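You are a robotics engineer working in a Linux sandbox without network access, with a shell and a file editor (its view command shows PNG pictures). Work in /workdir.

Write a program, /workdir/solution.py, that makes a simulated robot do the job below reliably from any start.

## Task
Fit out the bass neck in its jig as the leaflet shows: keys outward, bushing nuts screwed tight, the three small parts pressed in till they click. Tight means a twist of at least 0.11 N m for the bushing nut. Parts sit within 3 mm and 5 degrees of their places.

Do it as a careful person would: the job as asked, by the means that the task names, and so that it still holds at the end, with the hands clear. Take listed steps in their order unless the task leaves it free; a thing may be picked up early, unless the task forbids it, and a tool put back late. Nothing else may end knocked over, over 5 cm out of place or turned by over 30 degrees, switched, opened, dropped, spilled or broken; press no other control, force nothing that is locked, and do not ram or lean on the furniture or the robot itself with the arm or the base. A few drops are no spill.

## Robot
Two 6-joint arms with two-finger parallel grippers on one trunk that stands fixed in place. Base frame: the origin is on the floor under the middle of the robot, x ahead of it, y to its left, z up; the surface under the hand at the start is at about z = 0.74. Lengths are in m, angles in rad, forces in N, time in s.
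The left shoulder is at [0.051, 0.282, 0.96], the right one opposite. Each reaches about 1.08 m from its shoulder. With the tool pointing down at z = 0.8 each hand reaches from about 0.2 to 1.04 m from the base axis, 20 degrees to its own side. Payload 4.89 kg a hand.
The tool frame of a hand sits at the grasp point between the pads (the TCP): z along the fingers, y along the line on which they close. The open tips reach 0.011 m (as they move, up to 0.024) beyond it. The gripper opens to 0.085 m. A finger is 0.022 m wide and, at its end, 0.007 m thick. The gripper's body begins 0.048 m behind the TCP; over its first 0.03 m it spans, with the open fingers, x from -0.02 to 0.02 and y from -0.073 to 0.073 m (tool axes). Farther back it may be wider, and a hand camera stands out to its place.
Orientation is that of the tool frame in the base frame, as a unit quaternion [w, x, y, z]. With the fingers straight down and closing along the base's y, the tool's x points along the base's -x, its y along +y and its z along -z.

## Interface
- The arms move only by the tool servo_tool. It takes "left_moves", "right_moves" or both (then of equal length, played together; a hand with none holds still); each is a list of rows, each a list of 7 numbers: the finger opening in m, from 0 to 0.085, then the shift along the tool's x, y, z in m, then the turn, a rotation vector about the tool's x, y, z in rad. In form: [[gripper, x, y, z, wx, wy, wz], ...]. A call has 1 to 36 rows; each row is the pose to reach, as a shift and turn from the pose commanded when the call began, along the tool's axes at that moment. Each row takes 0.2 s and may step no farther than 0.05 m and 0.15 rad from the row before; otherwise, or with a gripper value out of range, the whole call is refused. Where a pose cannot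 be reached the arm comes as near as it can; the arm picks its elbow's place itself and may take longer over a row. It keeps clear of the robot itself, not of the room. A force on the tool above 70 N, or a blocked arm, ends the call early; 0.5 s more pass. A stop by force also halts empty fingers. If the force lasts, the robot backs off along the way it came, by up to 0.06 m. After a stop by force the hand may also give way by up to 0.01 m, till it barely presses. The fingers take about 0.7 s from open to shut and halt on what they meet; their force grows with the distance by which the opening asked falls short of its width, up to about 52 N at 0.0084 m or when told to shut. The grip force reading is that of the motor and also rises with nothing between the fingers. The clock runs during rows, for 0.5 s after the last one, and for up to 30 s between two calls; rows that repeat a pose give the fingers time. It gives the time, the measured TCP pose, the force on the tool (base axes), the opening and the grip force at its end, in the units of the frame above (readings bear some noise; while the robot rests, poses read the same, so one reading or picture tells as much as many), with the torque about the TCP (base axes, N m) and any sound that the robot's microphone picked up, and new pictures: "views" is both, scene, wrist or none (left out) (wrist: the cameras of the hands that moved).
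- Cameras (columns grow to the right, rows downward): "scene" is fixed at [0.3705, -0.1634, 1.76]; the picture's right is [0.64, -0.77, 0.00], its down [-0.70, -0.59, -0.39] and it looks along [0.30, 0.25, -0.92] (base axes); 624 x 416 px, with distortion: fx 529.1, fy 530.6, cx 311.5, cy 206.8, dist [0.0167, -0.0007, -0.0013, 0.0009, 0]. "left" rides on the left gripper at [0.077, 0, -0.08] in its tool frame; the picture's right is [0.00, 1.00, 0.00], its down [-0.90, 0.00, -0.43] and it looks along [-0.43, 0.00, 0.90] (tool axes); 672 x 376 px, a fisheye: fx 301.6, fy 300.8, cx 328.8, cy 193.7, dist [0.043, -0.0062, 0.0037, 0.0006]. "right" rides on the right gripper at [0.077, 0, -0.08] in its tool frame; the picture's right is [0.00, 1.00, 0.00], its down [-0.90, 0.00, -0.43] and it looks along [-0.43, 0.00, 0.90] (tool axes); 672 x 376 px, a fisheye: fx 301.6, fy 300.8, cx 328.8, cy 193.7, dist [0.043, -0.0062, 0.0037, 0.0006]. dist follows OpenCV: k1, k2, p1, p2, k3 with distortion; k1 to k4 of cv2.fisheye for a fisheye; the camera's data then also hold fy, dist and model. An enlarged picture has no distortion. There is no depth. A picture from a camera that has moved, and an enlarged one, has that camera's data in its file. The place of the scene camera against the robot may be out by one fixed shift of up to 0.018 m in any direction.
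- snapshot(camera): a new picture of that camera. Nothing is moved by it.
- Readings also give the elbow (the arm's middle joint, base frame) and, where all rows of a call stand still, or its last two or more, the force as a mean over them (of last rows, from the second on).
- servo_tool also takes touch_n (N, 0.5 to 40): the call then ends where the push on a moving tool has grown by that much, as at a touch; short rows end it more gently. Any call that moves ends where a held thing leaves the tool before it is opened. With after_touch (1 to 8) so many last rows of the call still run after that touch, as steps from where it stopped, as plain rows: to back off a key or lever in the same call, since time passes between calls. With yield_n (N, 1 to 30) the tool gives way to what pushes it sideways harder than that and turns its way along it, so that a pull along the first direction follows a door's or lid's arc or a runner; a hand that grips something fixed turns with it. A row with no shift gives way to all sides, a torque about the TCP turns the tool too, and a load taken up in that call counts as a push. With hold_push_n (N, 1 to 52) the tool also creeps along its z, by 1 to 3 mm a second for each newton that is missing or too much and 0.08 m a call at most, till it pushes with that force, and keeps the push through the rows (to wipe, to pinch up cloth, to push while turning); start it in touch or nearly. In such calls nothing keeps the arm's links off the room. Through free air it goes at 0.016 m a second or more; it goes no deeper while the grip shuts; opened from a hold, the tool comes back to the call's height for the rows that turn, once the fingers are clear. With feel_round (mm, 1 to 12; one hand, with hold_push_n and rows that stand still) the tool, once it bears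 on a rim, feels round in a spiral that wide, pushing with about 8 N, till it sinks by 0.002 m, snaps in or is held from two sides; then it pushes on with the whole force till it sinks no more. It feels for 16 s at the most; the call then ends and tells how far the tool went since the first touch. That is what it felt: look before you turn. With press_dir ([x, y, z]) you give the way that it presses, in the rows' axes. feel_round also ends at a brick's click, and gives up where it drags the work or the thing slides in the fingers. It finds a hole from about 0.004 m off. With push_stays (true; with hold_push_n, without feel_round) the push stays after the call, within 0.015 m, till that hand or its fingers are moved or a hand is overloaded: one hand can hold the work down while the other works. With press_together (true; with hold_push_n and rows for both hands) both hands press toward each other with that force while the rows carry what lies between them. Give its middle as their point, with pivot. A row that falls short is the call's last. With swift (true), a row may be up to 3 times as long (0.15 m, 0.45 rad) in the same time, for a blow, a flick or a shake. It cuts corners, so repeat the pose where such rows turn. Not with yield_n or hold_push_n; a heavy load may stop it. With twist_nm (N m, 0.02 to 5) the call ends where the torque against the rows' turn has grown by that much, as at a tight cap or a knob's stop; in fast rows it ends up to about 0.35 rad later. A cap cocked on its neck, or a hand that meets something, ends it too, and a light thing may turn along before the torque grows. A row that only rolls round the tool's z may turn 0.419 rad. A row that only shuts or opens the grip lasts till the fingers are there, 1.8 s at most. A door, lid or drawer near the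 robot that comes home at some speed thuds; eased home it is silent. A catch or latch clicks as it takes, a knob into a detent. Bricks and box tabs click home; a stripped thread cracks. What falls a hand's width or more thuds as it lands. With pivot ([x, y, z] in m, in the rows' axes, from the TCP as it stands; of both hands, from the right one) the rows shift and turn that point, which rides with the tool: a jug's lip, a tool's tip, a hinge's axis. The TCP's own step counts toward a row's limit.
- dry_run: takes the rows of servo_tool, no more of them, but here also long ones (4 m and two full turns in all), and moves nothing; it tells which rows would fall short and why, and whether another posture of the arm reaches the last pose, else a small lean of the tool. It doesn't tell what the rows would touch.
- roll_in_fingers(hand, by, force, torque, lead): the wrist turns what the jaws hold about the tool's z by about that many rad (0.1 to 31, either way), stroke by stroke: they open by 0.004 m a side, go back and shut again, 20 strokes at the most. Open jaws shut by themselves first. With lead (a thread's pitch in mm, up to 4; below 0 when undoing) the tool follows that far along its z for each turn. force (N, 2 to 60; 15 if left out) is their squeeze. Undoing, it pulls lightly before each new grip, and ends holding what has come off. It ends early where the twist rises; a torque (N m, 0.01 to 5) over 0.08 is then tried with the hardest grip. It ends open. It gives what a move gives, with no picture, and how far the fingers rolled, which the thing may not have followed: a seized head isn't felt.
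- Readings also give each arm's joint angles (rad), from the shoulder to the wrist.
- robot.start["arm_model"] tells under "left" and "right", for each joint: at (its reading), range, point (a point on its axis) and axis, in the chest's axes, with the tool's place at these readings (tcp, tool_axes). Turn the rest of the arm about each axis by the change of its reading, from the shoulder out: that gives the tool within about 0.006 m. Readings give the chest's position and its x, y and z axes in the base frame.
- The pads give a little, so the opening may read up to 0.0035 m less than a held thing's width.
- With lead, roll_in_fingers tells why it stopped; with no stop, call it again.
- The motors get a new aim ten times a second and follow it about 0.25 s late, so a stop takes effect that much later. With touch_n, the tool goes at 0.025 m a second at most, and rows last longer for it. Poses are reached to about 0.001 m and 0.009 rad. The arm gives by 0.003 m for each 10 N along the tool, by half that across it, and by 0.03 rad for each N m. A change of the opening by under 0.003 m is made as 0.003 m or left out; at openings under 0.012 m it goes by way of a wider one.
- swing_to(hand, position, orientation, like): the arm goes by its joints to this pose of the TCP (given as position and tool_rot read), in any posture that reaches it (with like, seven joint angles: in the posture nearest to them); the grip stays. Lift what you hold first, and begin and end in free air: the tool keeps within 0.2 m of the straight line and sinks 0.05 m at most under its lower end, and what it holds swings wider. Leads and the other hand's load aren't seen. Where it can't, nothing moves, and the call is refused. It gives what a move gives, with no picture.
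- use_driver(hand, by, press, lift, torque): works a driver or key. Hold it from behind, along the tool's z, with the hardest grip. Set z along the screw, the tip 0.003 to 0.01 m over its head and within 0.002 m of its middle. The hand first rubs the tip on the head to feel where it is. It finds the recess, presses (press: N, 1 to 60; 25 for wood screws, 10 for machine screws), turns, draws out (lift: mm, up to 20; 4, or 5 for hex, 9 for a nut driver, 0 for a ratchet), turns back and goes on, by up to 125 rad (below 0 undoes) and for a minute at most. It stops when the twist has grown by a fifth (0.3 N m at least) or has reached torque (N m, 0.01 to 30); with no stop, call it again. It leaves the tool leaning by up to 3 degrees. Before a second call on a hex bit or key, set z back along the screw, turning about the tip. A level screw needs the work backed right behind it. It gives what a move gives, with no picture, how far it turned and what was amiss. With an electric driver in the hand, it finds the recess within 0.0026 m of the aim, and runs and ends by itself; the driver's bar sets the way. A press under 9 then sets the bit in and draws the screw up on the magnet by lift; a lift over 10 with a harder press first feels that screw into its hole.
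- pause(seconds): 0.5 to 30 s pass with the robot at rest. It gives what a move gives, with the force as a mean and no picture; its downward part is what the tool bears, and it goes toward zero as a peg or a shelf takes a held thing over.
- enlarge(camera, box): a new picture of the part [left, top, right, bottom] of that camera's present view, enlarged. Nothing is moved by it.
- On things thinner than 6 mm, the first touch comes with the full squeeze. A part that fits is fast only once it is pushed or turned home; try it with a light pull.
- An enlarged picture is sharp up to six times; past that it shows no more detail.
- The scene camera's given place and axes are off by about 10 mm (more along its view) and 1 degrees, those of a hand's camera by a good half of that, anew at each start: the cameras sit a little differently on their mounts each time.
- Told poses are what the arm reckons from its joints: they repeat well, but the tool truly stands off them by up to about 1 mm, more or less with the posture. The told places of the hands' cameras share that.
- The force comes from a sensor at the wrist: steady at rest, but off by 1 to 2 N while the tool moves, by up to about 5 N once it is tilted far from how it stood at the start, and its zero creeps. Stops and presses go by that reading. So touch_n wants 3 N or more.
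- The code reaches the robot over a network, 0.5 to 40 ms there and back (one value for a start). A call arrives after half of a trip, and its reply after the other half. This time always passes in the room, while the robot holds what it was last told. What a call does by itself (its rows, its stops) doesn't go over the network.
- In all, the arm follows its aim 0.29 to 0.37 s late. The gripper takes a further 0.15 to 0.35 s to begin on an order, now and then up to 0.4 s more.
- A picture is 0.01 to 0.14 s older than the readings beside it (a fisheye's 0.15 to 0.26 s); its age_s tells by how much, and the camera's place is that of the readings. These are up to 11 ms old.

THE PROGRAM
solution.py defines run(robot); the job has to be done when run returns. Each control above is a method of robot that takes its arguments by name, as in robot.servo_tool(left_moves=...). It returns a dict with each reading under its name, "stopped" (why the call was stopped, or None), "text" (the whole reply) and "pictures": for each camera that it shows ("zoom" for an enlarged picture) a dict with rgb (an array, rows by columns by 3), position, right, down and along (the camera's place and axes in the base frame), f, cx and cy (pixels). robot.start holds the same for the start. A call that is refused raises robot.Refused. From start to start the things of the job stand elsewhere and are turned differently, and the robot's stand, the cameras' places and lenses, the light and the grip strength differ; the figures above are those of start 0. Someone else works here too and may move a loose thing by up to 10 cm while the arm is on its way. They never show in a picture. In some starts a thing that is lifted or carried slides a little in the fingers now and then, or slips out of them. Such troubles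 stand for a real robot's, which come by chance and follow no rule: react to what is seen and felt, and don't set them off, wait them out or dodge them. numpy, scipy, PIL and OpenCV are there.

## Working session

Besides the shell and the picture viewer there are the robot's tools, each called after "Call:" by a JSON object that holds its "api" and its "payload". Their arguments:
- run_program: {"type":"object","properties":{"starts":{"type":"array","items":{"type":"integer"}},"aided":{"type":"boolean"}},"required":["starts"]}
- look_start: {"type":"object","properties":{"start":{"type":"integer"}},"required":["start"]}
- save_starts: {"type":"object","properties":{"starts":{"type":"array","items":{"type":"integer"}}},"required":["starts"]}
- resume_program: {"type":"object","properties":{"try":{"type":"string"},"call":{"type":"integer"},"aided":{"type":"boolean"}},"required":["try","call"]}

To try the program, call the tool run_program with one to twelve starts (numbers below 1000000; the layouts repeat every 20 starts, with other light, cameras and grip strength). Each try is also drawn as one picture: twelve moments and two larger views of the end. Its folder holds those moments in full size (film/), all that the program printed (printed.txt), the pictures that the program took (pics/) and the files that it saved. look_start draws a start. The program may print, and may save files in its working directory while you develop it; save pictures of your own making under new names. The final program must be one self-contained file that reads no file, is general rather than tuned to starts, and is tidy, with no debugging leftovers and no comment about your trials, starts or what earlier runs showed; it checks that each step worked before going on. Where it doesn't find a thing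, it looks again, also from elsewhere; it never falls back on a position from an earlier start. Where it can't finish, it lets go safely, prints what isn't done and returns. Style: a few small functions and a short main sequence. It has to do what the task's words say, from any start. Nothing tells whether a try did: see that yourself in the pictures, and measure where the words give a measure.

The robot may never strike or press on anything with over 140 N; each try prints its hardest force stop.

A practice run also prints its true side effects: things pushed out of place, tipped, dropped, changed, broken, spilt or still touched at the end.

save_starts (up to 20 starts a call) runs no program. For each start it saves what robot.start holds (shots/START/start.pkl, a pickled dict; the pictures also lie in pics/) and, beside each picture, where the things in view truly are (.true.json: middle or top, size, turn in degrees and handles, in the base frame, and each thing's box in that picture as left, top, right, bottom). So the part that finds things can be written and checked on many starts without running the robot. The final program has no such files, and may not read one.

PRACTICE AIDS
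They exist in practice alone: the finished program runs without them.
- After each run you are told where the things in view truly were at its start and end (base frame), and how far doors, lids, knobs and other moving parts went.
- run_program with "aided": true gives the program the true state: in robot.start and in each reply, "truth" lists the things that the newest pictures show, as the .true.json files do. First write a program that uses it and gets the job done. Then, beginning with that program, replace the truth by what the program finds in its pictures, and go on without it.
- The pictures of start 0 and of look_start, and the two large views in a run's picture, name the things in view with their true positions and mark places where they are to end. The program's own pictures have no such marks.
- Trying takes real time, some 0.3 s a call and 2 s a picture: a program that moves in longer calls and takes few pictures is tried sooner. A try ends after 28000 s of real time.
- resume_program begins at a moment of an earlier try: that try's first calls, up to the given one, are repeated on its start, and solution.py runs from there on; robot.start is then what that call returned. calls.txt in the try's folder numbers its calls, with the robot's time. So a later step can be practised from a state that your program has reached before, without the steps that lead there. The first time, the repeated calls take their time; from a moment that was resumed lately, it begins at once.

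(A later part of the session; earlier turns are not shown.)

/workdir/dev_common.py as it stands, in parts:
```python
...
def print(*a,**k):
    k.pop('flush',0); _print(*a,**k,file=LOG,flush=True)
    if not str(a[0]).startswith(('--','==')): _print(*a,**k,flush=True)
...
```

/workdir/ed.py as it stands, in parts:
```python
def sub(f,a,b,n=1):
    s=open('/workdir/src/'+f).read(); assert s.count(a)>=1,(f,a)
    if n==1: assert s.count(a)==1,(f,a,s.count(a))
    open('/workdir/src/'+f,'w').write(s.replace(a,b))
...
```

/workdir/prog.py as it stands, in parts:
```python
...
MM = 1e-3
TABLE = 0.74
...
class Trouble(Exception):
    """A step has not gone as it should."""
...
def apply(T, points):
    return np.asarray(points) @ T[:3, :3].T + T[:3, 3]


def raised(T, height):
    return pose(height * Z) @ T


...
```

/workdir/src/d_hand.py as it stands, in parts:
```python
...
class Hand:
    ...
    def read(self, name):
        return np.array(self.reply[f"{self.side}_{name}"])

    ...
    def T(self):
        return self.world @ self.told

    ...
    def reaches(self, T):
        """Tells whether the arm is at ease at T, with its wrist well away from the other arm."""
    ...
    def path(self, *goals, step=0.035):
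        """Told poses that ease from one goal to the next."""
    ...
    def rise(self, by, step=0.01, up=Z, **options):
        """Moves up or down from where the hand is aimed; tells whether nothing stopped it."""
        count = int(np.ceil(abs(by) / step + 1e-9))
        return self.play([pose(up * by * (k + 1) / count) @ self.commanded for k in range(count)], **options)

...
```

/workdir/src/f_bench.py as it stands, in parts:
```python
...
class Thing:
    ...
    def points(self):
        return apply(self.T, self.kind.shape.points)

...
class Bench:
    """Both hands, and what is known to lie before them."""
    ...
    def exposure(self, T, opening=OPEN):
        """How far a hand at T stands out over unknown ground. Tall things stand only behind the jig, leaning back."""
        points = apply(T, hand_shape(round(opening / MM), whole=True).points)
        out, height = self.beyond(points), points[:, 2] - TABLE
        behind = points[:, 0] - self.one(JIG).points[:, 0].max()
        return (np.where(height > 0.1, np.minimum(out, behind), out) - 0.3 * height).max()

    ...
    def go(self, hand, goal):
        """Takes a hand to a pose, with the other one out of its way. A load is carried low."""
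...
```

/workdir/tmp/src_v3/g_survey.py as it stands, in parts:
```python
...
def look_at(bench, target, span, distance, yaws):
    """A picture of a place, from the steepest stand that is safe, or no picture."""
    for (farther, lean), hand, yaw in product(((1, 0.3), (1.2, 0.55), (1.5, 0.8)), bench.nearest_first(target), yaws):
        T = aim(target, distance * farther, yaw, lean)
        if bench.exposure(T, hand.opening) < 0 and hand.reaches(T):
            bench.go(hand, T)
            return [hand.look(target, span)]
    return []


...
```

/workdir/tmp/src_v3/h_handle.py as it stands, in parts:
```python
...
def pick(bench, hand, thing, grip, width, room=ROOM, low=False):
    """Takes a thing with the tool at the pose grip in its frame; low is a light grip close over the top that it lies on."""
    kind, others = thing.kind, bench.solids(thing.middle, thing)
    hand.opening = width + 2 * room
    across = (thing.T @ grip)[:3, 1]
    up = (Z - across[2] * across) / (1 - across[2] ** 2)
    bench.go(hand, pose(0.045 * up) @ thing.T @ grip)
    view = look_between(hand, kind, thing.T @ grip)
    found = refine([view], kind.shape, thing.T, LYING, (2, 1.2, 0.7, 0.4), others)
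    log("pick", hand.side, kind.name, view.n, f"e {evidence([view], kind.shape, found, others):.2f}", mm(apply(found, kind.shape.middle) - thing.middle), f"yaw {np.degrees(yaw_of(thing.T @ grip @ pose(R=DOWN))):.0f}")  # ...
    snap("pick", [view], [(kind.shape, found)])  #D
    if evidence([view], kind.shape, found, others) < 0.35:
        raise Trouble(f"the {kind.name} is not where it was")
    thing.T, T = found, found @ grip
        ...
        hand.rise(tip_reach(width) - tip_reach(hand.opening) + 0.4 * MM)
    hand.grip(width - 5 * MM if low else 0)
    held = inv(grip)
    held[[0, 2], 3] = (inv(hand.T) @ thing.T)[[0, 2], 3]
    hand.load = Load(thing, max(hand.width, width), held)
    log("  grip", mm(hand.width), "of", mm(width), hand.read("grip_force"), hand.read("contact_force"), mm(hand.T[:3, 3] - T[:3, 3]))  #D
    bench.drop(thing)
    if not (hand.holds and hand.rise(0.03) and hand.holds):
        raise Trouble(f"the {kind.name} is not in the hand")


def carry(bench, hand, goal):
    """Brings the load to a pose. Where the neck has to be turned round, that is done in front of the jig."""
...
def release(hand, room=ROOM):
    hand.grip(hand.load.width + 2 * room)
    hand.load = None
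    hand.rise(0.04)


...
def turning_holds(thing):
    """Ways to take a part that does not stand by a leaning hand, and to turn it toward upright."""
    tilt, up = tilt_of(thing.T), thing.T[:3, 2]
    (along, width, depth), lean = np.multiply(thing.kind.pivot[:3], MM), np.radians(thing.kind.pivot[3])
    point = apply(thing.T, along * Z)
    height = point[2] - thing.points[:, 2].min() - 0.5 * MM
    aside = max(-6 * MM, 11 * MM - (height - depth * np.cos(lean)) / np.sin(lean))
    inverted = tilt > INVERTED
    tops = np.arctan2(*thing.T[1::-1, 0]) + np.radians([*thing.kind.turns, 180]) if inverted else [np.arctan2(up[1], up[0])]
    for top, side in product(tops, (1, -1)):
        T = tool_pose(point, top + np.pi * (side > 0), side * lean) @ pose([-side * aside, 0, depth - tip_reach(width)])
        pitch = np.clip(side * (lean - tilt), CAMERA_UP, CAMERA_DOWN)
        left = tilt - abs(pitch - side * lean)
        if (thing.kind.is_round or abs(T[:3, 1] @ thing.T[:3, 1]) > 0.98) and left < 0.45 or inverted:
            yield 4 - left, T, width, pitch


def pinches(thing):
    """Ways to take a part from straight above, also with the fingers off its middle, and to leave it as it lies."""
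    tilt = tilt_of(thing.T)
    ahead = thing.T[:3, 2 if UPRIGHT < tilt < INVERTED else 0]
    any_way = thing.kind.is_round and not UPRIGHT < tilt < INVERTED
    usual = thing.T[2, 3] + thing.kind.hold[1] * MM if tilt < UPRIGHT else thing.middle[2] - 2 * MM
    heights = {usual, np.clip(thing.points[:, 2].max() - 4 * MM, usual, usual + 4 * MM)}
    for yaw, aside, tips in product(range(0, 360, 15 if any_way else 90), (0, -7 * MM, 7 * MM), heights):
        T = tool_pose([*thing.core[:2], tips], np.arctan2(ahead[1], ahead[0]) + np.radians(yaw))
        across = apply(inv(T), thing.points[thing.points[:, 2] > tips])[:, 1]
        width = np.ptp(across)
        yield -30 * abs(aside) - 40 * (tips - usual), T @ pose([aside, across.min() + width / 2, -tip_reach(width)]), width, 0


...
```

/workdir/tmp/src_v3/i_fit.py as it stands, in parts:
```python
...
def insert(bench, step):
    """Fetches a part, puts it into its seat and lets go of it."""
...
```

```bash
cd /workdir && cat src/i_fit.py
```

```text
# ---------------------------------------------------------------- fitting

TIGHT = 0.16
MISSES = [size * MM * np.array([*signs, 0]) for size in (0, 0.6, 1.2) for signs in ((1, 1), (-1, -1), (1, -1), (-1, 1))][2:]


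def look_again(bench, thing):
    """The thing as it lies now, or None if it has gone."""
    bench.drop(thing)
    if thing.kind is not NECK:
        return examine(bench, [thing.kind], thing.core)
    views = sum((look_at(bench, apply(thing.T, [x, 0, 0.02]), 0.25, 0.22, [0]) for x in (0.02, 0.2, 0.38)), [])
    others = bench.solids(thing.middle, within=0.3)
    T = refine(views, NECK.shape, thing.T, AFLOAT, (4, 3, 2, 1, 0.6, 0.4), others)
    log("neck", f"{evidence(views, NECK.shape, T, others):.2f}", pp(T), [v.n for v in views])  #D
    if evidence(views, NECK.shape, T, others) < 0.5:
        return None
    bench.add(Thing(NECK, T))
    return bench.one(NECK)


def fitting_options(bench, thing, seat):
    """Ways to take an upright thing to a seat: their merit, the hand, the grip, and the turn about the seat's axis."""
    opening = thing.kind.hold[0] * MM + 2 * ROOM
    turns = [pose(R=rot(turn * Z)) for turn in np.radians(thing.kind.turns)]
    for hand, (worth, grip) in product(bench.hands, thing.kind.grips()):
        worth += bench.ease(hand, thing.T @ grip, opening)
        for turn in turns if worth > -np.inf else ():
            yield worth + bench.ease(hand, raised(seat @ turn @ grip, 4 * MM), opening), hand, grip, turn


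def fetch(bench, step):
    """Takes a loose thing of the step's kind in the hold for fitting; gives the hand and the seat in the base's frame."""
    kind, seat = step.kind, bench.one(step.base).T @ step.seat
    for _ in range(7):
        search(bench, [kind])
        if not bench.loose([kind]):
            raise Trouble(f"no loose {kind.name} is found")
        thing = look_again(bench, min(bench.loose([kind]), key=lambda thing: norm(thing.middle - seat[:3, 3])))
        if not thing:
            continue
        options = list(fitting_options(bench, thing, seat)) if kind is NECK or tilt_of(thing.T) < UPRIGHT else []
        ease = max((option[0] for option in options), default=-np.inf)
        if kind is NECK or ease > -0.8 or ease > ranked(hold_options(bench, thing))[0][0] - 0.4:
            hand, grip, turn = best(options, "the neck is out of the fingers' reach")
            pick(bench, hand, thing, grip, kind.hold[0] * MM)
            if abs(hand.width - kind.hold[0] * MM) > 3 * MM:
                raise Trouble(f"the {kind.name} sits askew in the fingers")
            return hand, step.seat @ turn
        shift(bench, thing)
    raise Trouble(f"the {kind.name} does not come to stand")


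def base_in_view(bench, view, base, near, held=()):
    """The pose of the base as one picture shows it round a point."""
    slack = np.array([2 * MM, 2 * MM, 0.01 * MM, 1e-4, 1e-4, 0.005])
    others = [*bench.solids(near, base), *held]
    return refine([view], base.kind.shape, base.T, slack, (1.5, 1, 0.6, 0.4), others, frame=pose(near))


def sight(bench, hand, base, seat):
    """Measures the load, which may have slid, and the base in one picture; gives the tool's pose that seats the load."""
    kind, tool = hand.load.thing.kind, hand.T
    view, pads, T = look_between(hand, kind, tool), tool @ pose(0.016 * Z), tool @ hand.load.held
    slack = np.array([3 * MM, 0.5 * MM, (2 if kind is NECK else 0.01) * MM, 0.01, 0.015, 0.05])
    tipped = [pads @ pose(R=rot(pitch * Y)) @ inv(pads) @ T for pitch in np.arange(-0.4, 0.41, 0.05)]
    slid = scan([view], kind.shape, tipped, np.arange(-0.012, 0.012, 0.5 * MM)[:, None] * tool[:3, 0])[:3]
    fits = [refine([view], kind.shape, U, slack, (1, 0.7, 0.4, 0.3), frame=pads) for _, U in [(0, T), *slid]]
    sure, T = ranked((evidence([view], kind.shape, U, reach=0.3) - 0.05 * (U is not fits[0]), U) for U in fits)[0]
    log("sight", view.n, np.round([evidence([view], kind.shape, U, reach=0.3) for U in fits], 2), mm((inv(tool) @ T)[:3, 3] - hand.load.held[:3, 3]), mm(rotvec(inv(tool) @ T @ inv(hand.load.held))), end="")  #D
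    if sure < 0.3 or not hand.holds:
        raise Trouble(f"the {kind.name} is not seen in the hand")
    hand.load.held = inv(tool) @ T
    found = base_in_view(bench, view, base, tool[:3, 3], [(kind.shape, T)])
    log("base", mm(apply(found @ inv(base.T), tool[:3, 3]) - tool[:3, 3]), f"{evidence([view], base.kind.shape, found, [(kind.shape, T)]):.2f}")  #D
    snap("sight", [view], [(kind.shape, T), (base.kind.shape, found)])  #D
    return found @ seat @ inv(hand.load.held)


def feel_rim(bench, hand, base, seat):
    """Sets the load on the rim beside its seat, and learns from that how far it stands out of the fingers."""
    aside, rim, _ = np.multiply(hand.load.thing.kind.entry, MM)
    beside = pose(base.T[:3, :3] @ [aside, aside, 0]) @ raised(sight(bench, hand, base, seat), rim)
    hand.settle(raised(beside, 0.014), within=0.6 * MM)
    if not (hand.touch_down(beside[2, 3] + 3 * MM, step=4 * MM) or hand.touch_down(beside[2, 3] - 4 * MM)):
        raise Trouble(f"the {hand.load.thing.kind.name} does not meet the rim")
    log("rim", mm(hand.T[:3, 3] - beside[:3, 3]), hand.read("contact_force"))  #D
    hand.load.held = inv(hand.T) @ raised(hand.T @ hand.load.held, beside[2, 3] - hand.T[2, 3])


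def insert(bench, step):
    """Fetches a part, puts it into its seat and lets go of it."""
    hand, seat = fetch(bench, step)
    base, thing = bench.one(step.base), hand.load.thing
    _, rim, sink = np.multiply(step.kind.entry, MM)
    hand.heard = ""
    carry(bench, hand, raised(base.T @ seat, rim + 0.02))
    feel_rim(bench, hand, base, seat)
    for miss in MISSES:
        hand.rise(8 * MM)
        goal = sight(bench, hand, base, seat) @ pose(miss)
        hand.settle(raised(goal, rim + 2 * MM))
        hand.touch_down(goal[2, 3] - 2 * MM)
        if hand.T[2, 3] < goal[2, 3] + rim - 0.6 * MM:
            hand.push(8)
        log("in", mm(hand.T[:3, 3] - goal[:3, 3]), hand.read("contact_force"))  #D
        if hand.T[2, 3] < goal[2, 3] + rim - sink and hand.holds or "snap" in hand.heard:
            thing.T, thing.step, thing.hand, thing.grip = base.T @ seat, step, hand, inv(hand.load.held)
            release(hand)
            bench.add(thing)
            return thing
    raise Trouble(f"the {step.kind.name} does not go in")


def inspect(bench, thing):
    """Looks at a part that has been put in; gives its seat as its hand reckons it, and how high it stands over that."""
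    hand, base, shape = thing.hand, bench.one(thing.step.base), thing.kind.shape
    hand.opening = thing.kind.hold[0] * MM + 2 * ROOM
    bench.go(hand, raised(thing.T @ thing.grip, 0.04))
    view, others = look_between(hand, thing.kind, thing.T @ thing.grip), bench.solids(thing.middle, thing)
    seat = base_in_view(bench, view, base, thing.middle) @ inv(base.T) @ thing.T
    turned = [seat @ pose(R=rot(turn * Z)) for turn in (np.arange(0, 1, 0.1) if thing.kind is NUT else [0])]
    T = scan([view], shape, turned, np.arange(-2, 9, 0.5)[:, None] * MM * Z, others)[0][1]
    T = refine([view], shape, T, np.array([0.4 * MM, 0.4 * MM, 3 * MM, 0.03, 0.03, 0.1]), (1, 0.6, 0.4), others)
    log("inspect", view.n, pp(inv(seat) @ T), f"{evidence([view], shape, T, others):.2f}")  #D
    snap("inspect", [view], [(shape, T)])  #D
    if evidence([view], shape, T, others) < 0.4:
        bench.drop(thing)
        raise Trouble(f"the {thing.kind.name} is not in its seat")
    return seat, T[2, 3] - seat[2, 3]


def set_head(bench, step):
    head = bench.used_for(step) or insert(bench, step)
    if inspect(bench, head)[1] > 3.5 * MM:
        bench.drop(head)
        raise Trouble("the machine head is not down in its pocket")
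    head.done = True


def screw_nut(bench, step):
    nut = bench.used_for(step) or insert(bench, step)
    seat, height = inspect(bench, nut)
    hand, goal = nut.hand, seat @ nut.grip
    hand.settle(raised(goal, 0.036))
    hand.touch_down(goal[2, 3] + max(height, 2 * MM), step=4 * MM)
    for _ in range(6):
        hand.settle(pose([*goal[:2, 3], min(hand.T[2, 3], goal[2, 3] + max(height, 2 * MM))], hand.T[:3, :3]))
        tight, height = hand.roll(31, lead=1.0, torque=TIGHT), 3 * MM
        if tight:
            break
    hand.rise(0.04)
    if inspect(bench, nut)[1] > 1.8 * MM or not tight:
        raise Trouble("the bushing nut has not come down tight")
    nut.done = True


def press(part, seat, height):
    """Presses with shut fingers, harder and harder, till the part clicks."""
    hand, top = part.hand, apply(seat, part.kind.shape.points[:, 2].max() * Z)
    home = pose(top + tip_reach(0) * Z, (seat @ part.grip)[:3, :3])
    hand.grip(0)
    hand.settle(raised(home, max(height, 0) + 6 * MM))
    hand.touch_down(home[2, 3] - 2 * MM)
    for force in (20, 35, 52, 52):
        if "snap" not in hand.heard:
            hand.push(force)
            log("push", force, mm(hand.T[:3, 3] - home[:3, 3]), hand.read("contact_force"))  #D
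    hand.rise(0.03)


def press_in(bench, step):
    part = bench.used_for(step) or insert(bench, step)
    if "snap" not in part.hand.heard:
        press(part, *inspect(bench, part))
    if inspect(bench, part)[1] > 3 * MM or "snap" not in part.hand.heard:
        raise Trouble(f"the {step.kind.name} has not clicked home")
    part.done = True


def heads_stand(bench):
    """Tells whether the machine heads are all seen in their pockets, and forgets those that are not."""
    views = look_round(bench, apply(bench.one(JIG).T, 0.04 * Z), 0.22)
    for head in bench.all(HEAD):
        others = bench.solids(head.middle, head)
        T = refine(views, HEAD.shape, head.T, RESTING, (1.5, 1, 0.6), others)
        log("head", f"{evidence(views, HEAD.shape, T, others):.2f}", pp(inv(head.T) @ T), [v.n for v in views])  #D
        if evidence(views, HEAD.shape, T, others) < 0.35 or gap(T, head.T)[0] > 3 * MM:
            bench.drop(head)
    return not missing(bench, [HEAD])


def clear_way(bench, neck):
    """Shifts the loose parts that the neck, once it is laid, would rest on or keep the fingers from."""
    for _ in range(8):
        near = [thing for thing in bench.loose(PARTS) if neck.distance([thing.middle]) < 0.06]
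        bench.things.append(neck)
        blocked = [t for t in near if neck.distance(t.points).min() < 4 * MM or ranked(hold_options(bench, t))[0][0] < -0.6]
        bench.things.remove(neck)
        if not blocked:
            return True
        thing = look_again(bench, blocked[0])
        if thing and not bench.one(NECK).on_table and ranked(hold_options(bench, thing))[0][0] < -0.6:
            return False
        if thing:
            shift(bench, thing)
        search(bench, PARTS)
    return False


def lower_neck(bench, hand, step):
    """Brings the holes of the neck down over the posts."""
    jig = bench.one(JIG)
    carry(bench, hand, raised(jig.T @ step.seat, 0.08))
    for miss in MISSES:
        hand.move(raised(sight(bench, hand, jig, step.seat), 0.05), step=0.02, rest=2)
        log("  load", hand.read("contact_force"), hand.read("wrist_torque"))  #D
        goal = sight(bench, hand, jig, step.seat) @ pose(2 * miss)
        hand.settle(raised(goal, 0.045))
        hand.touch_down(goal[2, 3] - 3 * MM, step=4 * MM, force=6)
        log("neck in", mm(hand.T[:3, 3] - goal[:3, 3]), hand.read("contact_force"), hand.read("wrist_torque"))  #D
        if hand.T[2, 3] < goal[2, 3] + 4 * MM:
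            return release(hand)
        hand.rise(goal[2, 3] + 0.07 - hand.T[2, 3])
    raise Trouble("the neck does not go over the posts")


def lay_neck(bench, step):
    seat = bench.one(JIG).T @ step.seat
    search(bench, (NECK, *PARTS))
    if missing(bench, [NECK]):
        raise Trouble("the neck is not found")
    if not (heads_stand(bench) and clear_way(bench, Thing(NECK, seat))) or missing(bench, PARTS):
        if not bench.one(NECK).on_table:
            set_down(bench, fetch(bench, step)[0])
        raise Trouble("the jig is not ready for the neck")
    lower_neck(bench, fetch(bench, step)[0], step)
    bench.add(Thing(NECK, seat))
    neck = look_again(bench, bench.one(NECK))
    if not neck or gap(neck.T, seat)[0] > 2.5 * MM or gap(neck.T, seat)[1] > 0.02 or not heads_stand(bench):
        raise Trouble("the neck does not lie in its place")
    neck.T, neck.step, neck.done = pose([*neck.T[:2, 3], seat[2, 3]], rot(yaw_of(neck.T) * Z)), step, True


# ---------------------------------------------------------------- the leaflet

TRIES = 10


@dataclass(eq=False)
class Step:
    """Something to do with a thing of a kind, whose seat is a pose in the frame of the base."""
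    do: object
    kind: Kind
    base: Kind
    seat: np.ndarray


def seat_at(x, y, z, yaw=0):
    return pose(np.array([x, y, z]) * MM, rot(np.radians(yaw) * Z))


LEAFLET = [
    *(Step(set_head, HEAD, JIG, seat_at(x, y, 18, 180 * (y < 0))) for x, y in POSTS),
    Step(lay_neck, NECK, JIG, seat_at(0, 0, 32)),
    *(Step(screw_nut, NUT, NECK, seat_at(x, y, 9.7)) for x, y in POSTS),
    Step(press_in, STRING_NUT, NECK, seat_at(108.5, 0, 18.2)),
    Step(press_in, COVER, NECK, seat_at(81, 0, 10.2)),
    Step(press_in, RETAINER, NECK, seat_at(52, 0, 7)),
]


def attempt(bench, do, *args):
    """Does something; tells whether it went without trouble."""
    try:
        do(bench, *args)
        return True
    except (Trouble, bench.refused) as trouble:
        print(f"Trouble: {trouble}")
        return False


def to_do(bench):
    return [step for step in LEAFLET if not any(thing.step is step and thing.done for thing in bench.things)]


def work(bench):
    """Takes the first step that is not done; after trouble, frees the hands and takes it again."""
    taken = []
    while to_do(bench) and taken.count(to_do(bench)[0]) < TRIES:
        step = to_do(bench)[0]
        taken.append(step)
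        log("\n-- step", LEAFLET.index(step), step.kind.name)  #D
        if not attempt(bench, step.do, step) and not any(attempt(bench, let_go) for _ in range(3)):
            break
        checkpoint(bench)  #D


def run(robot):
    bench = Bench(robot)
    if attempt(bench, take_stock) or attempt(bench, take_stock):
        work(bench)
    attempt(bench, withdraw)
    left = [step.kind.name for step in to_do(bench)]
    print("Not done: " + ", ".join(left) if left else "The neck is fitted out.")
```

```bash
cd /workdir && cat dev_common.py mk.sh build.py ed.py t24.py t23.py exd.py dv.py stats.py pr.sh
```

```text
import sys, pickle, time, json, os; sys.path.insert(0,'/workdir')
from devrun import Counted
from dv import sheet, draw, cut
cv2.setNumThreads(1)
KINDS={k.name:k for k in (JIG,BOARD,NECK,*PARTS)}
COUNT=[0]; STOP=[None]
class Enough(Exception): pass
def checkpoint(b):
    n=b.hands[0].robot.n; k=COUNT[0]; COUNT[0]+=1
    pickle.dump(dict(n=n,ground=b.ground,lost_at=b.lost_at,neck_place=b.neck_place,start=START[0],hands=[{k:v for k,v in h.__dict__.items() if k not in('robot','load','reply')}|dict(reply={k:v for k,v in h.reply.items() if k not in('pictures','truth')}) for h in b.hands],
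        things=[(t.kind.name,t.T,t.step and LEAFLET.index(t.step),t.hand and b.hands.index(t.hand),t.grip,t.done) for t in b.things]),open(f'state{k:02d}.pkl','wb'))
    print(f'== state {k} at call {n}, real {time.time()-T0:.0f} s, cpu {time.process_time():.0f} s, sim {b.hands[0].robot.last.get("time_s")}',flush=True)
    if STOP[0] is not None and (not to_do(b) or LEAFLET.index(to_do(b)[0])>=STOP[0]): raise Enough
def load_state(robot,path):
    d=pickle.load(open(f'/workdir/runs/{path}.pkl','rb')); b=Bench.__new__(Bench); b.hands=[]; robot.start=START[0]=d['start']; robot.n=d['n']
    for q in d['hands']:
        h=Hand.__new__(Hand); h.__dict__.update(q); h.robot=robot; h.load=None; b.hands.append(h)
    b.things=[Thing(KINDS[t[0]],t[1],None if t[2] is None else LEAFLET[t[2]],None if t[3] is None else b.hands[t[3]],t[4],t[5] if len(t)>5 else t[2] is not None) for t in d['things']]
    b.ground,b.lost_at,b.refused,b.neck_place=d['ground'],d['lost_at'],robot.Refused,d.get('neck_place')
    if b.neck_place is None and b.all(NECK): b.neck_place=b.one(NECK).T
    return b
START=[None]; T0=time.time()
def snap(name,views,items,others=()):
    for v in views: cv2.imwrite(f'd{v.n:03d}_{name}.jpg',draw(v,items,others=others)[...,::-1])
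LOG=open('log.txt','w'); _print=print
def log(*a,**k): _print('   ',*a,**k,file=LOG,flush=True)
def print(*a,**k):
    k.pop('flush',0); _print(*a,**k,file=LOG,flush=True)
    if not str(a[0]).startswith(('--','==')): _print(*a,**k,flush=True)
REC=[]
_look=Hand.look
def _rec(self,target,span):
    v=_look(self,target,span); v.side=self.side
    cv2.imwrite(f'v{len(REC):03d}.png',v.rgb[...,::-1],[cv2.IMWRITE_PNG_COMPRESSION,1])
    REC.append(dict(f=v.f,centre=v.centre,told_tool=v.told_tool,on_tool=v.on_tool,width=self.width,world=self.world,mount=self.mount,side=self.side,target=np.array(target),span=span,call=self.robot.n,
        truth=self.robot.last.get('truth')))
    v.n=len(REC)-1; pickle.dump(REC,open('views.pkl','wb')); return v
Hand.look=_rec
def only_put(bench,step):
    nut=bench.used_for(step) or insert(bench,step); inspect(bench,nut); nut.done=True
# practice only: let a load fall on its way, to try the recovery
FAULTS={}; CARRIES={}
_carry=carry
def carry(bench,hand,goal):
    name=hand.load.thing.kind.name; CARRIES[name]=k=CARRIES.get(name,0)+1
    share=FAULTS.get(name,{}).get(k)
    if share is None: return _carry(bench,hand,goal)
    G=goal@inv(hand.load.held); bench.park(bench.hands[hand is bench.hands[0]])
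    path=hand.path(*[raised(T,max(0,CRUISE-T[2,3])) for T in (hand.T,G)],G)
    if share>0: hand.play(path[:max(1,int(share*len(path)))])
    keep,load=hand.opening,hand.load; hand.load=None; hand.grip(load.width+.014); hand.grip(keep); hand.load=load
    print(f'PRACTICE DROP of {name} at',mm(hand.T[:3,3]))
    raise Trouble(f'the {name} has slipped out')
def dev_run(robot,resume=None,roll=(5,6,7,8),stop=None,faults=None):
    robot=Counted(robot); STOP[0]=stop
    key=round(float(robot.start['left_position'][0]),4)
    if callable(faults): faults=faults(np.random.default_rng(int(key*1e4)))
    FAULTS.update(faults or {})
    for k,s in enumerate(LEAFLET):
        if s.kind is NUT and k not in roll: s.do=only_put
    try:
        if resume: b=load_state(robot,resume); ok=True
        else:
            START[0]={k:v for k,v in robot.start.items() if k!='truth'}
            b=Bench(robot); ok=attempt(b,take_stock) or attempt(b,take_stock); checkpoint(b)
        if ok: work(b)
    except Enough: pass
    attempt(b,withdraw)
    print('RESULT left:',[LEAFLET.index(s) for s in to_do(b)],f'real {time.time()-T0:.0f} s')
#!/bin/bash
# usage: mk.sh "args of dev_run"
cd /workdir; printf 'exec(open("/workdir/dev_common.py").read())\ndef run(robot): dev_run(robot,%s)\n' "$1" > dev_tail.py; python3 build.py dev_tail.py; python3 -c "import prog"
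import glob,sys
src=''.join(open(f).read() for f in sorted(glob.glob('/workdir/src/[a-y]_*.py'))).rstrip()+'\n'
open('/workdir/prog.py','w').write(src)
if len(sys.argv)>1:
    if sys.argv[1]=='final': out=''.join(l for l in src.splitlines(True) if not l.rstrip().endswith('#D'))
    else: out=src+'\n\n'+open(sys.argv[1]).read()
    open('/workdir/solution.py','w').write(out)
def sub(f,a,b,n=1):
    s=open('/workdir/src/'+f).read(); assert s.count(a)>=1,(f,a)
    if n==1: assert s.count(a)==1,(f,a,s.count(a))
    open('/workdir/src/'+f,'w').write(s.replace(a,b))
def between(f,a,b,new):
    s=open('/workdir/src/'+f).read(); i=s.index(a); j=s.index(b,i+1) if b else len(s)
    open('/workdir/src/'+f,'w').write(s[:i]+new+s[j:])
from dv import *
import types
def bench_from(path):
    d=pickle.load(open(f'/workdir/runs/{path}.pkl','rb')); b=Bench.__new__(Bench); b.hands=[]
    KINDS={k.name:k for k in (JIG,BOARD,NECK,*PARTS)}
    for q in d['hands']:
        h=Hand.__new__(Hand); h.__dict__.update(q); h.robot=types.SimpleNamespace(start=d['start']); h.load=None; b.hands.append(h)
    b.things=[Thing(KINDS[t[0]],t[1],None if t[2] is None else LEAFLET[t[2]],None if t[3] is None else b.hands[t[3]],t[4],t[5]) for t in d['things']]
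    b.ground,b.lost_at,b.neck_place=d['ground'],d['lost_at'],d['neck_place']; return b
if __name__=='__main__':
    b=bench_from('024_start5/state04')
    for t in b.things: print(t.kind.name,pp(t.T))
    for lie in HEAD.lies[1:]:
      for yaw in (0,90,180,270):
        T=pose([.4,-.347,TABLE])@pose(R=rot(np.radians(yaw)*Z))@HEAD.rests(*lie)[0]; t=Thing(HEAD,T); b.things.append(t)
        print(lie,yaw,pp(T),'key z',mm(apply(T,[0,.05,.007])[2]-TABLE))
        for w,U,width,pitch in turning_holds(t):
            print('   ',f'{w:.2f}',pp(U),np.degrees(pitch).round(),[(h.reaches(U),mm(b.clearance(U,width+2*ROOM)),mm(b.exposure(U,width))) for h in b.hands])
        b.things.remove(t)
# survey-level candidates for all kinds, cached
from dv import *
import os
cv2.setNumThreads(1)
for s in map(int,sys.argv[1:]):
    V,J=survey_views(s); b=bench_of(s,J); middle=J[:3,3]+[-.03,-.14,.01]; out=[]; t0=time.time()
    for near in spots(b,V,middle,np.array([.33,.53])):
        for k in PARTS:
            m,t=identify(b,V,[k],near,.02)
            if m>.45: out.append((near,k.name,m,t.T))
    pickle.dump(out,open(f'tmp/cand{s}.pkl','wb')); print(s,len(out),f'{time.time()-t0:.0f}s',flush=True)
"examine cases from logs"
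from dv import *
import re,os
def parse(p):
    m=re.match(r"\[(.*)\] yaw (\S+) tilt (\S+)",p); return np.array(m[1].split(),float)*MM,np.radians(float(m[2])),float(m[3])
def cases(run):
    f=f'runs/{run}/log.txt'; f=f if os.path.exists(f) else f'runs/{run}/printed.txt'
    b=Bench.__new__(Bench); b.hands=[]; b.things=[]; b.ground=np.array([[0,.2],[0,-.2]]); s=int(run.split('start')[1])
    if os.path.exists(f'runs/{run}/state00.pkl'): J=pickle.load(open(f'runs/{run}/state00.pkl','rb'))['things'][0][1]
    else:
        T=pickle.load(open('tmp/cals.pkl','rb'))[20+s%20]['right'][1]; J=pose([*T[:2,3],TABLE],rot(yaw_of(T)*Z)); R=pickle.load(open(f'runs/{run}/views.pkl','rb'))
        J=refine(recorded(run,[i for i in range(len(R)) if R[i]['span']==.33]),JIG.shape,J)
    b.things=[Thing(JIG,J)]
    for l in open(f):
        if m:=re.search(r'big ([a-z ]+) ([\d.]+) (.*)',l):
            p,y,_=parse(m[3])
            if float(m[2])>.55: b.things=b.things+[Thing(NECK if 'neck' in m[1] else BOARD,pose(p,rot(y*Z)))]
        if 'neck in' in l: b.things=[t for t in b.things if t.kind is not NECK]+[Thing(NECK,J@LEAFLET[4].seat)]
        if m:=re.search(r"examine ([\d.]+) \('([a-z ]+)', '(.*)'\) \[(.*)\]",l):
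            yield b,float(m[1]),SMALL[m[2]],parse(m[3]),[int(x) for x in m[4].split(',')]
"dev helpers"
import pickle, json, time
import numpy as np, cv2
from prog import *
np.set_printoptions(suppress=True,precision=4,linewidth=170)
def sheet(name,ims,cols=3,scale=1.0):
    ims=[cv2.resize(i,None,fx=scale,fy=scale,interpolation=cv2.INTER_AREA if scale<1 else cv2.INTER_CUBIC) for i in ims]
    h=max(i.shape[0] for i in ims); w=max(i.shape[1] for i in ims); rows=(len(ims)+cols-1)//cols
    M=np.zeros((h*rows,w*min(cols,len(ims)),3),np.uint8)
    for k,i in enumerate(ims): M[(k//cols)*h:(k//cols)*h+i.shape[0],(k%cols)*w:(k%cols)*w+i.shape[1]]=i
    cv2.imwrite(name,M[...,::-1])
def draw(v,items,k=1,im=None,others=()):
    im=cv2.resize(v.rgb,None,fx=k,fy=k,interpolation=cv2.INTER_CUBIC) if im is None else im
    cols=[(255,0,255),(0,255,0),(0,255,255),(255,255,0),(255,80,0)]
    for n,(shape,T) in enumerate(items):
        for p in v.outline(shape,T,others)[1]: cv2.circle(im,tuple(int(round(16*((c+.5)*k-.5))) for c in p),9,cols[n%5],-1,cv2.LINE_AA,4)
    return im
def cut(v,im,P,half,k=1):
    c=(v.project(P)*k).astype(int); im=cv2.copyMakeBorder(im,half,half,half,half,0); c=np.clip(c,0,im.shape[0]-2*half)
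    return im[c[1]:c[1]+2*half,c[0]:c[0]+2*half]
class FakeHand:
    def __init__(s): s.world,s.mount,s.white,s.width=np.eye(4),np.zeros(6),np.ones(3),.085
def load(path):
    d=pickle.load(open(path,'rb')); V=[]; H={'left':FakeHand(),'right':FakeHand()}
    for side in H:
        px=np.concatenate([q['pic']['rgb'][::8,::8].reshape(-1,3) for q in d['views'] if q['side']==side and q['tag']=='survey'] or [d['start']['pictures'][side]['rgb'].reshape(-1,3)])
        H[side].white=np.median(px,0)
    for q in d['views']:
        H[q['side']].width=q['width']; v=View(q['pic'],q['tool'][:3,:3],H[q['side']]); v.side,v.tag=q['side'],q['tag']; V.append(v)
    return d,V,H
def recorded(run,idx=None):
    R=pickle.load(open(f'/workdir/runs/{run}/views.pkl','rb')); out=[]
    for i in (range(len(R)) if idx is None else idx):
        q=R[i]; h=FakeHand(); h.__dict__.update(q); C=q['told_tool']@q['on_tool']
        v=View(dict(rgb=cv2.imread(f'/workdir/runs/{run}/v{i:03d}.png')[...,::-1].copy(),f=q['f'],cx=q['centre'][0],cy=q['centre'][1],position=C[:3,3],right=C[:3,0],down=C[:3,1],along=C[:3,2]),q['told_tool'][:3,:3],h)
        v.side,v.target,v.span,v.n,v.call=q['side'],q['target'],q['span'],i,q['call']; out.append(v)
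    return out
import glob,sys
sys.path.insert(0,'/workdir/tmp')
def rundir(s): return [p.split('/')[-1] for p in sorted(glob.glob(f'/workdir/runs/02[01]_start{s}'))][0]
def state(s): return pickle.load(open(f'/workdir/runs/{rundir(s)}/state.pkl','rb'))
def cal_views(s,side):
    R=pickle.load(open(f'/workdir/runs/{rundir(s)}/views.pkl','rb')); st=state(s)
    idx=[i for i in range(st['first']) if R[i]['side']==side]; V=recorded(rundir(s),idx)
    for v in V: v.white=[h['white'] for h in st['hands'] if h['side']==side][0]
    return V
def mm(v): return (np.asarray(v)*1e3).round(2)
def pp(T): return f"{mm(T[:3,3])} yaw {np.degrees(yaw_of(T)):.2f} tilt {np.degrees(tilt_of(T)):.2f}"
def survey_views(s):
    st=state(s); C=pickle.load(open('/workdir/tmp/cals.pkl','rb'))[s]; T=C['right'][1]; jig=pose([*T[:2,3],TABLE],rot(yaw_of(T)*Z))
    n=len(pickle.load(open(f'/workdir/runs/{rundir(s)}/views.pkl','rb'))); V=recorded(rundir(s),range(st['first'],n))
    for v in V: v.place(pose(jig[:3,3]-C[v.side][1][:3,3]),C[v.side][0])
    return V,jig
def truth(s):
    from o import things
    return things(s%20)
def bench_of(s,J):
    B=pickle.load(open('/workdir/tmp/bigs.pkl','rb'))[s]; b=Bench.__new__(Bench); b.hands=[]
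    b.things=[Thing(JIG,J),Thing(NECK,B["bass neck"]),Thing(BOARD,B["parts board"])]; return b
SMALL={k.name:k for k in PARTS}
import re,sys,glob,numpy as np,collections
np.set_printoptions(linewidth=200,suppress=True)
ex=collections.defaultdict(list); ins=collections.defaultdict(list); pk=collections.defaultdict(list); sg=collections.defaultdict(list); inn=collections.defaultdict(list); rim=collections.defaultdict(list)
for pat in sys.argv[1:]:
  for f in sorted(glob.glob(f'runs/{pat}/log.txt')):
    cur=None
    for l in open(f):
        if m:=re.match(r' *-- step \d+ (.*)',l): cur=m[1]
        if m:=re.search(r"examine ([\d.]+) \('([a-z ]+)', '\[(.*)\] yaw .* tilt ([\d.]+)'",l):
            ex[m[2]].append(float(m[1]))
            if float(m[1])<.88 or (float(m[4])>15 and m[2]!='string nut'): print(f.split('/')[1],l.strip())
        if m:=re.search(r"inspect \d+ \[(.*)\] yaw.* ([\d.]+)$",l): ins[cur].append((float(m[1].split()[2]),float(m[2])))
        if m:=re.search(r"pick \w+ ([a-z ]+) \d+ e ([\d.]+)",l): pk[m[1]].append(float(m[2]))
        if m:=re.search(r"sight \d+ \[([^\]]*)\]",l): sg[cur].append(max(map(float,m[1].split())))
        if m:=re.search(r"^ +(?:neck )?in \[([^\]]*)\]",l): inn[cur].append(float(m[1].split()[2]))
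        if m:=re.search(r"^ +rim \[([^\]]*)\]",l): rim[cur].append(float(m[1].split()[2]))
q=lambda v:np.round(np.percentile(v,[0,10,50,90,100]),2) if len(v) else ''
for name,d in (('examine',ex),('pick',pk),('sight',sg),('rim',rim),('in',inn)):
    for k,v in d.items(): print(name,k,len(v),q(v))
for k,v in ins.items(): v=np.array(v); print('inspect',k,len(v),q(v[:,0]),q(v[:,1]))
#!/bin/bash
# compact view of a run's log: pr.sh run [from-pattern]
sed -e 's/\[ stopped in row [0-9]* ([a-z]* hand): the force on the tool changed.*/[touch]/' -e 's/np.float64(\([-0-9.]*\))/\1/g' /workdir/runs/$1/log.txt | grep -v '^ *\[touch\]$' | sed -n "/${2:-.}/,\$p" | cut -c1-${3:-200}
```

```bash
cd /workdir && cat > tmp/e3.py <<'EOF'
import sys; sys.path.insert(0,'/workdir')
from ed import *
sub('h_handle.py','''    hand.opening = width + 2 * room
    across''','''    hand.opening = width + 2 * room
    bench.failed_at.append(thing.T @ grip)
    across''')
sub('h_handle.py','''        raise Trouble(f"the {kind.name} is not in the hand")
''','''        raise Trouble(f"the {kind.name} is not in the hand")
    bench.failed_at.pop()
''')
sub('g_survey.py','''        if bench.exposure(T, hand.opening) < 0 and hand.reaches(T):
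            bench.go(hand, T)
''','''        if bench.exposure(T, hand.opening) < 0 and hand.reaches(T) and attempt(bench, Bench.go, hand, T):
''')
sub('h_handle.py','height = point[2] - thing.points[:, 2].min() - 0.5 * MM','height = point[2] - max(thing.points[:, 2].min(), TABLE) - 0.5 * MM')
sub('h_handle.py','''        across = apply(inv(T), thing.points[thing.points[:, 2] > tips])[:, 1]
        width = np.ptp(across)
''','''        x, y, z = apply(inv(T), apply(thing.T, thing.kind.shape.cloud)).T
        across = y[(abs(x - aside) < 11 * MM) & (z < 0)]
        width = np.ptp(across)
''')
sub('i_fit.py','''def attempt(bench, do, *args):
    """Does something; tells whether it went without trouble."""
    try:
        do(bench, *args)
        return True
    except (Trouble, bench.refused) as trouble:
        print(f"Trouble: {trouble}")
        return False


''','')
open('/workdir/src/f_bench.py','w').write(open('/workdir/src/f_bench.py').read().rstrip()+'''


def attempt(bench, do, *args):
    """Does something; tells whether it went without trouble."""
    try:
        do(bench, *args)
        return True
    except (Trouble, bench.refused) as trouble:
        print(f"Trouble: {trouble}")
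        return False


''') if False else None
s=open('/workdir/src/f_bench.py').read().rstrip()
open('/workdir/src/f_bench.py','w').write(s+'''


def attempt(bench, do, *args):
    """Does something; tells whether it went without trouble."""
    try:
        do(bench, *args)
        return True
    except (Trouble, bench.refused) as trouble:
        print(f"Trouble: {trouble}")
        return False


''')
sub('i_fit.py','carry(bench, hand, raised(jig.T @ step.seat, 0.08))','carry(bench, hand, raised(jig.T @ step.seat, 0.065))')
sub('i_fit.py','if hand.T[2, 3] < goal[2, 3] + 4 * MM:\n            return release(hand)\n        hand.rise(goal[2, 3] + 0.07','if hand.T[2, 3] < goal[2, 3] + 2.8 * MM:\n            return release(hand)\n        hand.rise(goal[2, 3] + 0.06')
EOF
cp src/f_bench.py /tmp/f_bench.bak; python3 tmp/e3.py; tail -20 src/f_bench.py; sed -i "s/b.ground,b.lost_at,b.refused,b.neck_place=/b.failed_at=[]; b.ground,b.lost_at,b.refused,b.neck_place=/" dev_common.py; sed -i "s/    b.ground,b.lost_at,b.neck_place=/    b.failed_at=[]; b.ground,b.lost_at,b.neck_place=/" t24.py; python3 build.py; python3 t24.py; grep -h "neck in" runs/02[234]*/log.txt
```

```text
        """Takes a hand to a pose, with the other one out of its way. A load is carried low."""
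        self.park(self.hands[hand is self.hands[0]])
        free = hand.skim(goal, self.headroom(hand)) if hand.load else hand.travel(goal)
        if free and gap(hand.T, goal)[0] > 3 * MM:
            free = hand.move(goal, rest=2)
        if not free or gap(hand.T, goal)[0] > 4 * MM:
            log("short", pp(goal), mm(hand.T[:3, 3] - goal[:3, 3]), hand.read("joint angles"), hand.reply["text"][:200])  #D
            raise Trouble(f"the {hand.side} hand has not got to where it should")


def attempt(bench, do, *args):
    """Does something; tells whether it went without trouble."""
    try:
        do(bench, *args)
        return True
    except (Trouble, bench.refused) as trouble:
        print(f"Trouble: {trouble}")
        return False


jig [561.9  101.12 740.  ] yaw -89.90 tilt 0.00
bass neck [699.22 -41.87 740.02] yaw -94.48 tilt 0.01
parts board [525.68 253.41 740.01] yaw -86.26 tilt 0.01
string retainer [402.96  67.96 740.29] yaw 169.56 tilt 0.00
bushing nut [400.5  244.43 755.13] yaw 107.26 tilt 177.49
bushing nut [395.17 304.05 740.79] yaw -153.02 tilt 0.00
bushing nut [562.94 -69.15 752.38] yaw 9.03 tilt 0.00
bushing nut [570.12 -14.94 752.95] yaw 169.54 tilt 0.00
string nut [750.8  248.36 743.17] yaw -79.22 tilt 88.57
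truss rod cover [717.78 140.42 741.11] yaw -106.22 tilt 0.00
machine head [ 500.89 -416.48  739.48] yaw 104.04 tilt 0.00
machine head [586.85 127.17 758.  ] yaw -89.90 tilt 0.00
machine head [536.86 127.08 758.  ] yaw 90.10 tilt 0.00
(102, 0, 360) 0 [ 374.08 -347.    755.7 ] yaw 0.00 tilt 102.00 key z 14.24
    3.74 [ 419.6  -347.    766.99] yaw 180.00 tilt 155.00 -62.0 [(np.True_, np.float64(1.66), np.float64(-97.64)), (np.False_, np.float64(1.66), np.float64(-97.64))]
(102, 0, 360) 90 [ 400.   -372.92  755.7 ] yaw 90.00 tilt 102.00 key z 14.24
    3.74 [ 400.   -327.4   766.99] yaw -90.00 tilt 155.00 -62.0 [(np.False_, np.float64(1.66), np.float64(-140.1)), (np.True_, np.float64(1.66), np.float64(-140.1))]
(102, 0, 360) 180 [ 425.92 -347.    755.7 ] yaw 180.00 tilt 102.00 key z 14.24
    3.74 [ 380.4  -347.    766.99] yaw -0.00 tilt 155.00 -62.0 [(np.False_, np.float64(1.66), np.float64(-97.64)), (np.False_, np.float64(1.66), np.float64(-97.64))]
(102, 0, 360) 270 [ 400.   -321.08  755.7 ] yaw -90.00 tilt 102.00 key z 14.24
    3.74 [ 400.   -366.6   766.99] yaw 90.00 tilt 155.00 -62.0 [(False, np.float64(1.66), np.float64(-3.48)), (np.True_, np.float64(1.66), np.float64(-3.48))]
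(102, 180, 360) 0 [ 374.08 -347.    755.7 ] yaw -180.00 tilt 102.00 key z 14.24
    3.74 [ 419.6  -347.    766.99] yaw 180.00 tilt 155.00 -62.0 [(np.True_, np.float64(1.66), np.float64(-97.64)), (np.False_, np.float64(1.66), np.float64(-97.64))]
(102, 180, 360) 90 [ 400.   -372.92  755.7 ] yaw -90.00 tilt 102.00 key z 14.24
    3.74 [ 400.   -327.4   766.99] yaw -90.00 tilt 155.00 -62.0 [(np.False_, np.float64(1.66), np.float64(-140.1)), (np.True_, np.float64(1.66), np.float64(-140.1))]
(102, 180, 360) 180 [ 425.92 -347.    755.7 ] yaw 0.00 tilt 102.00 key z 14.24
    3.74 [ 380.4  -347.    766.99] yaw -0.00 tilt 155.00 -62.0 [(np.False_, np.float64(1.66), np.float64(-97.64)), (np.False_, np.float64(1.66), np.float64(-97.64))]
(102, 180, 360) 270 [ 400.   -321.08  755.7 ] yaw 90.00 tilt 102.00 key z 14.24
    3.74 [ 400.   -366.6   766.99] yaw 90.00 tilt 155.00 -62.0 [(False, np.float64(1.66), np.float64(-3.48)), (np.True_, np.float64(1.66), np.float64(-3.48))]
(100, -90, 360) 0 [ 373.9  -347.    754.97] yaw 90.00 tilt 100.00 key z 63.0
    3.77 [ 420.67 -347.    766.99] yaw 180.00 tilt 155.00 -62.0 [(np.True_, np.float64(1.66), np.float64(-97.64)), (np.False_, np.float64(1.66), np.float64(-97.64))]
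(100, -90, 360) 90 [ 400.   -373.1   754.97] yaw 180.00 tilt 100.00 key z 63.0
    3.77 [ 400.   -326.33  766.99] yaw -90.00 tilt 155.00 -62.0 [(np.False_, np.float64(1.66), np.float64(-141.17)), (np.True_, np.float64(1.66), np.float64(-141.17))]
(100, -90, 360) 180 [ 426.1  -347.    754.97] yaw -90.00 tilt 100.00 key z 63.0
    3.77 [ 379.33 -347.    766.99] yaw -0.00 tilt 155.00 -62.0 [(np.False_, np.float64(1.66), np.float64(-97.64)), (np.False_, np.float64(1.66), np.float64(-97.64))]
(100, -90, 360) 270 [ 400.   -320.9   754.97] yaw -0.00 tilt 100.00 key z 63.0
    3.77 [ 400.   -367.67  766.99] yaw 90.00 tilt 155.00 -62.0 [(False, np.float64(1.66), np.float64(-2.4)), (np.True_, np.float64(1.66), np.float64(-2.4))]
    neck in [-0.   0.2  0.8] [-1.4  0.9 -3.1] [-0.02 -0.19  0.03]
    neck in [0.1 0.1 0.9] [ 0.5  1.3 -3.2] [-0.1   0.04  0.05]
    neck in [ 0.7 -0.1  0.9] [ 0.3 -0.1 -2. ] [0.04 0.05 0.01]
    neck in [0.2 0.3 1.4] [-0.7 -1.2 -2.3] [ 0.24 -0.12  0.06]
    neck in [0.  0.1 0.6] [ 1.  -0.3 -1.5] [0.01 0.09 0.02]
    neck in [-0.4  0.4  3.7] [-0.7  0.6 -1.4] [ 0.   -0.16 -0.02]
    neck in [ 0.5 -0.   0.6] [ 0.5 -0.3 -1.9] [ 0.11  0.09 -0.01]
    neck in [0.1 0.4 0.9] [ 0.1 -0.6 -2.8] [ 0.18 -0.08  0.  ]
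    neck in [0.6 0.2 0.5] [-0.8  0.8 -2.5] [-0.01 -0.14 -0.06]
```

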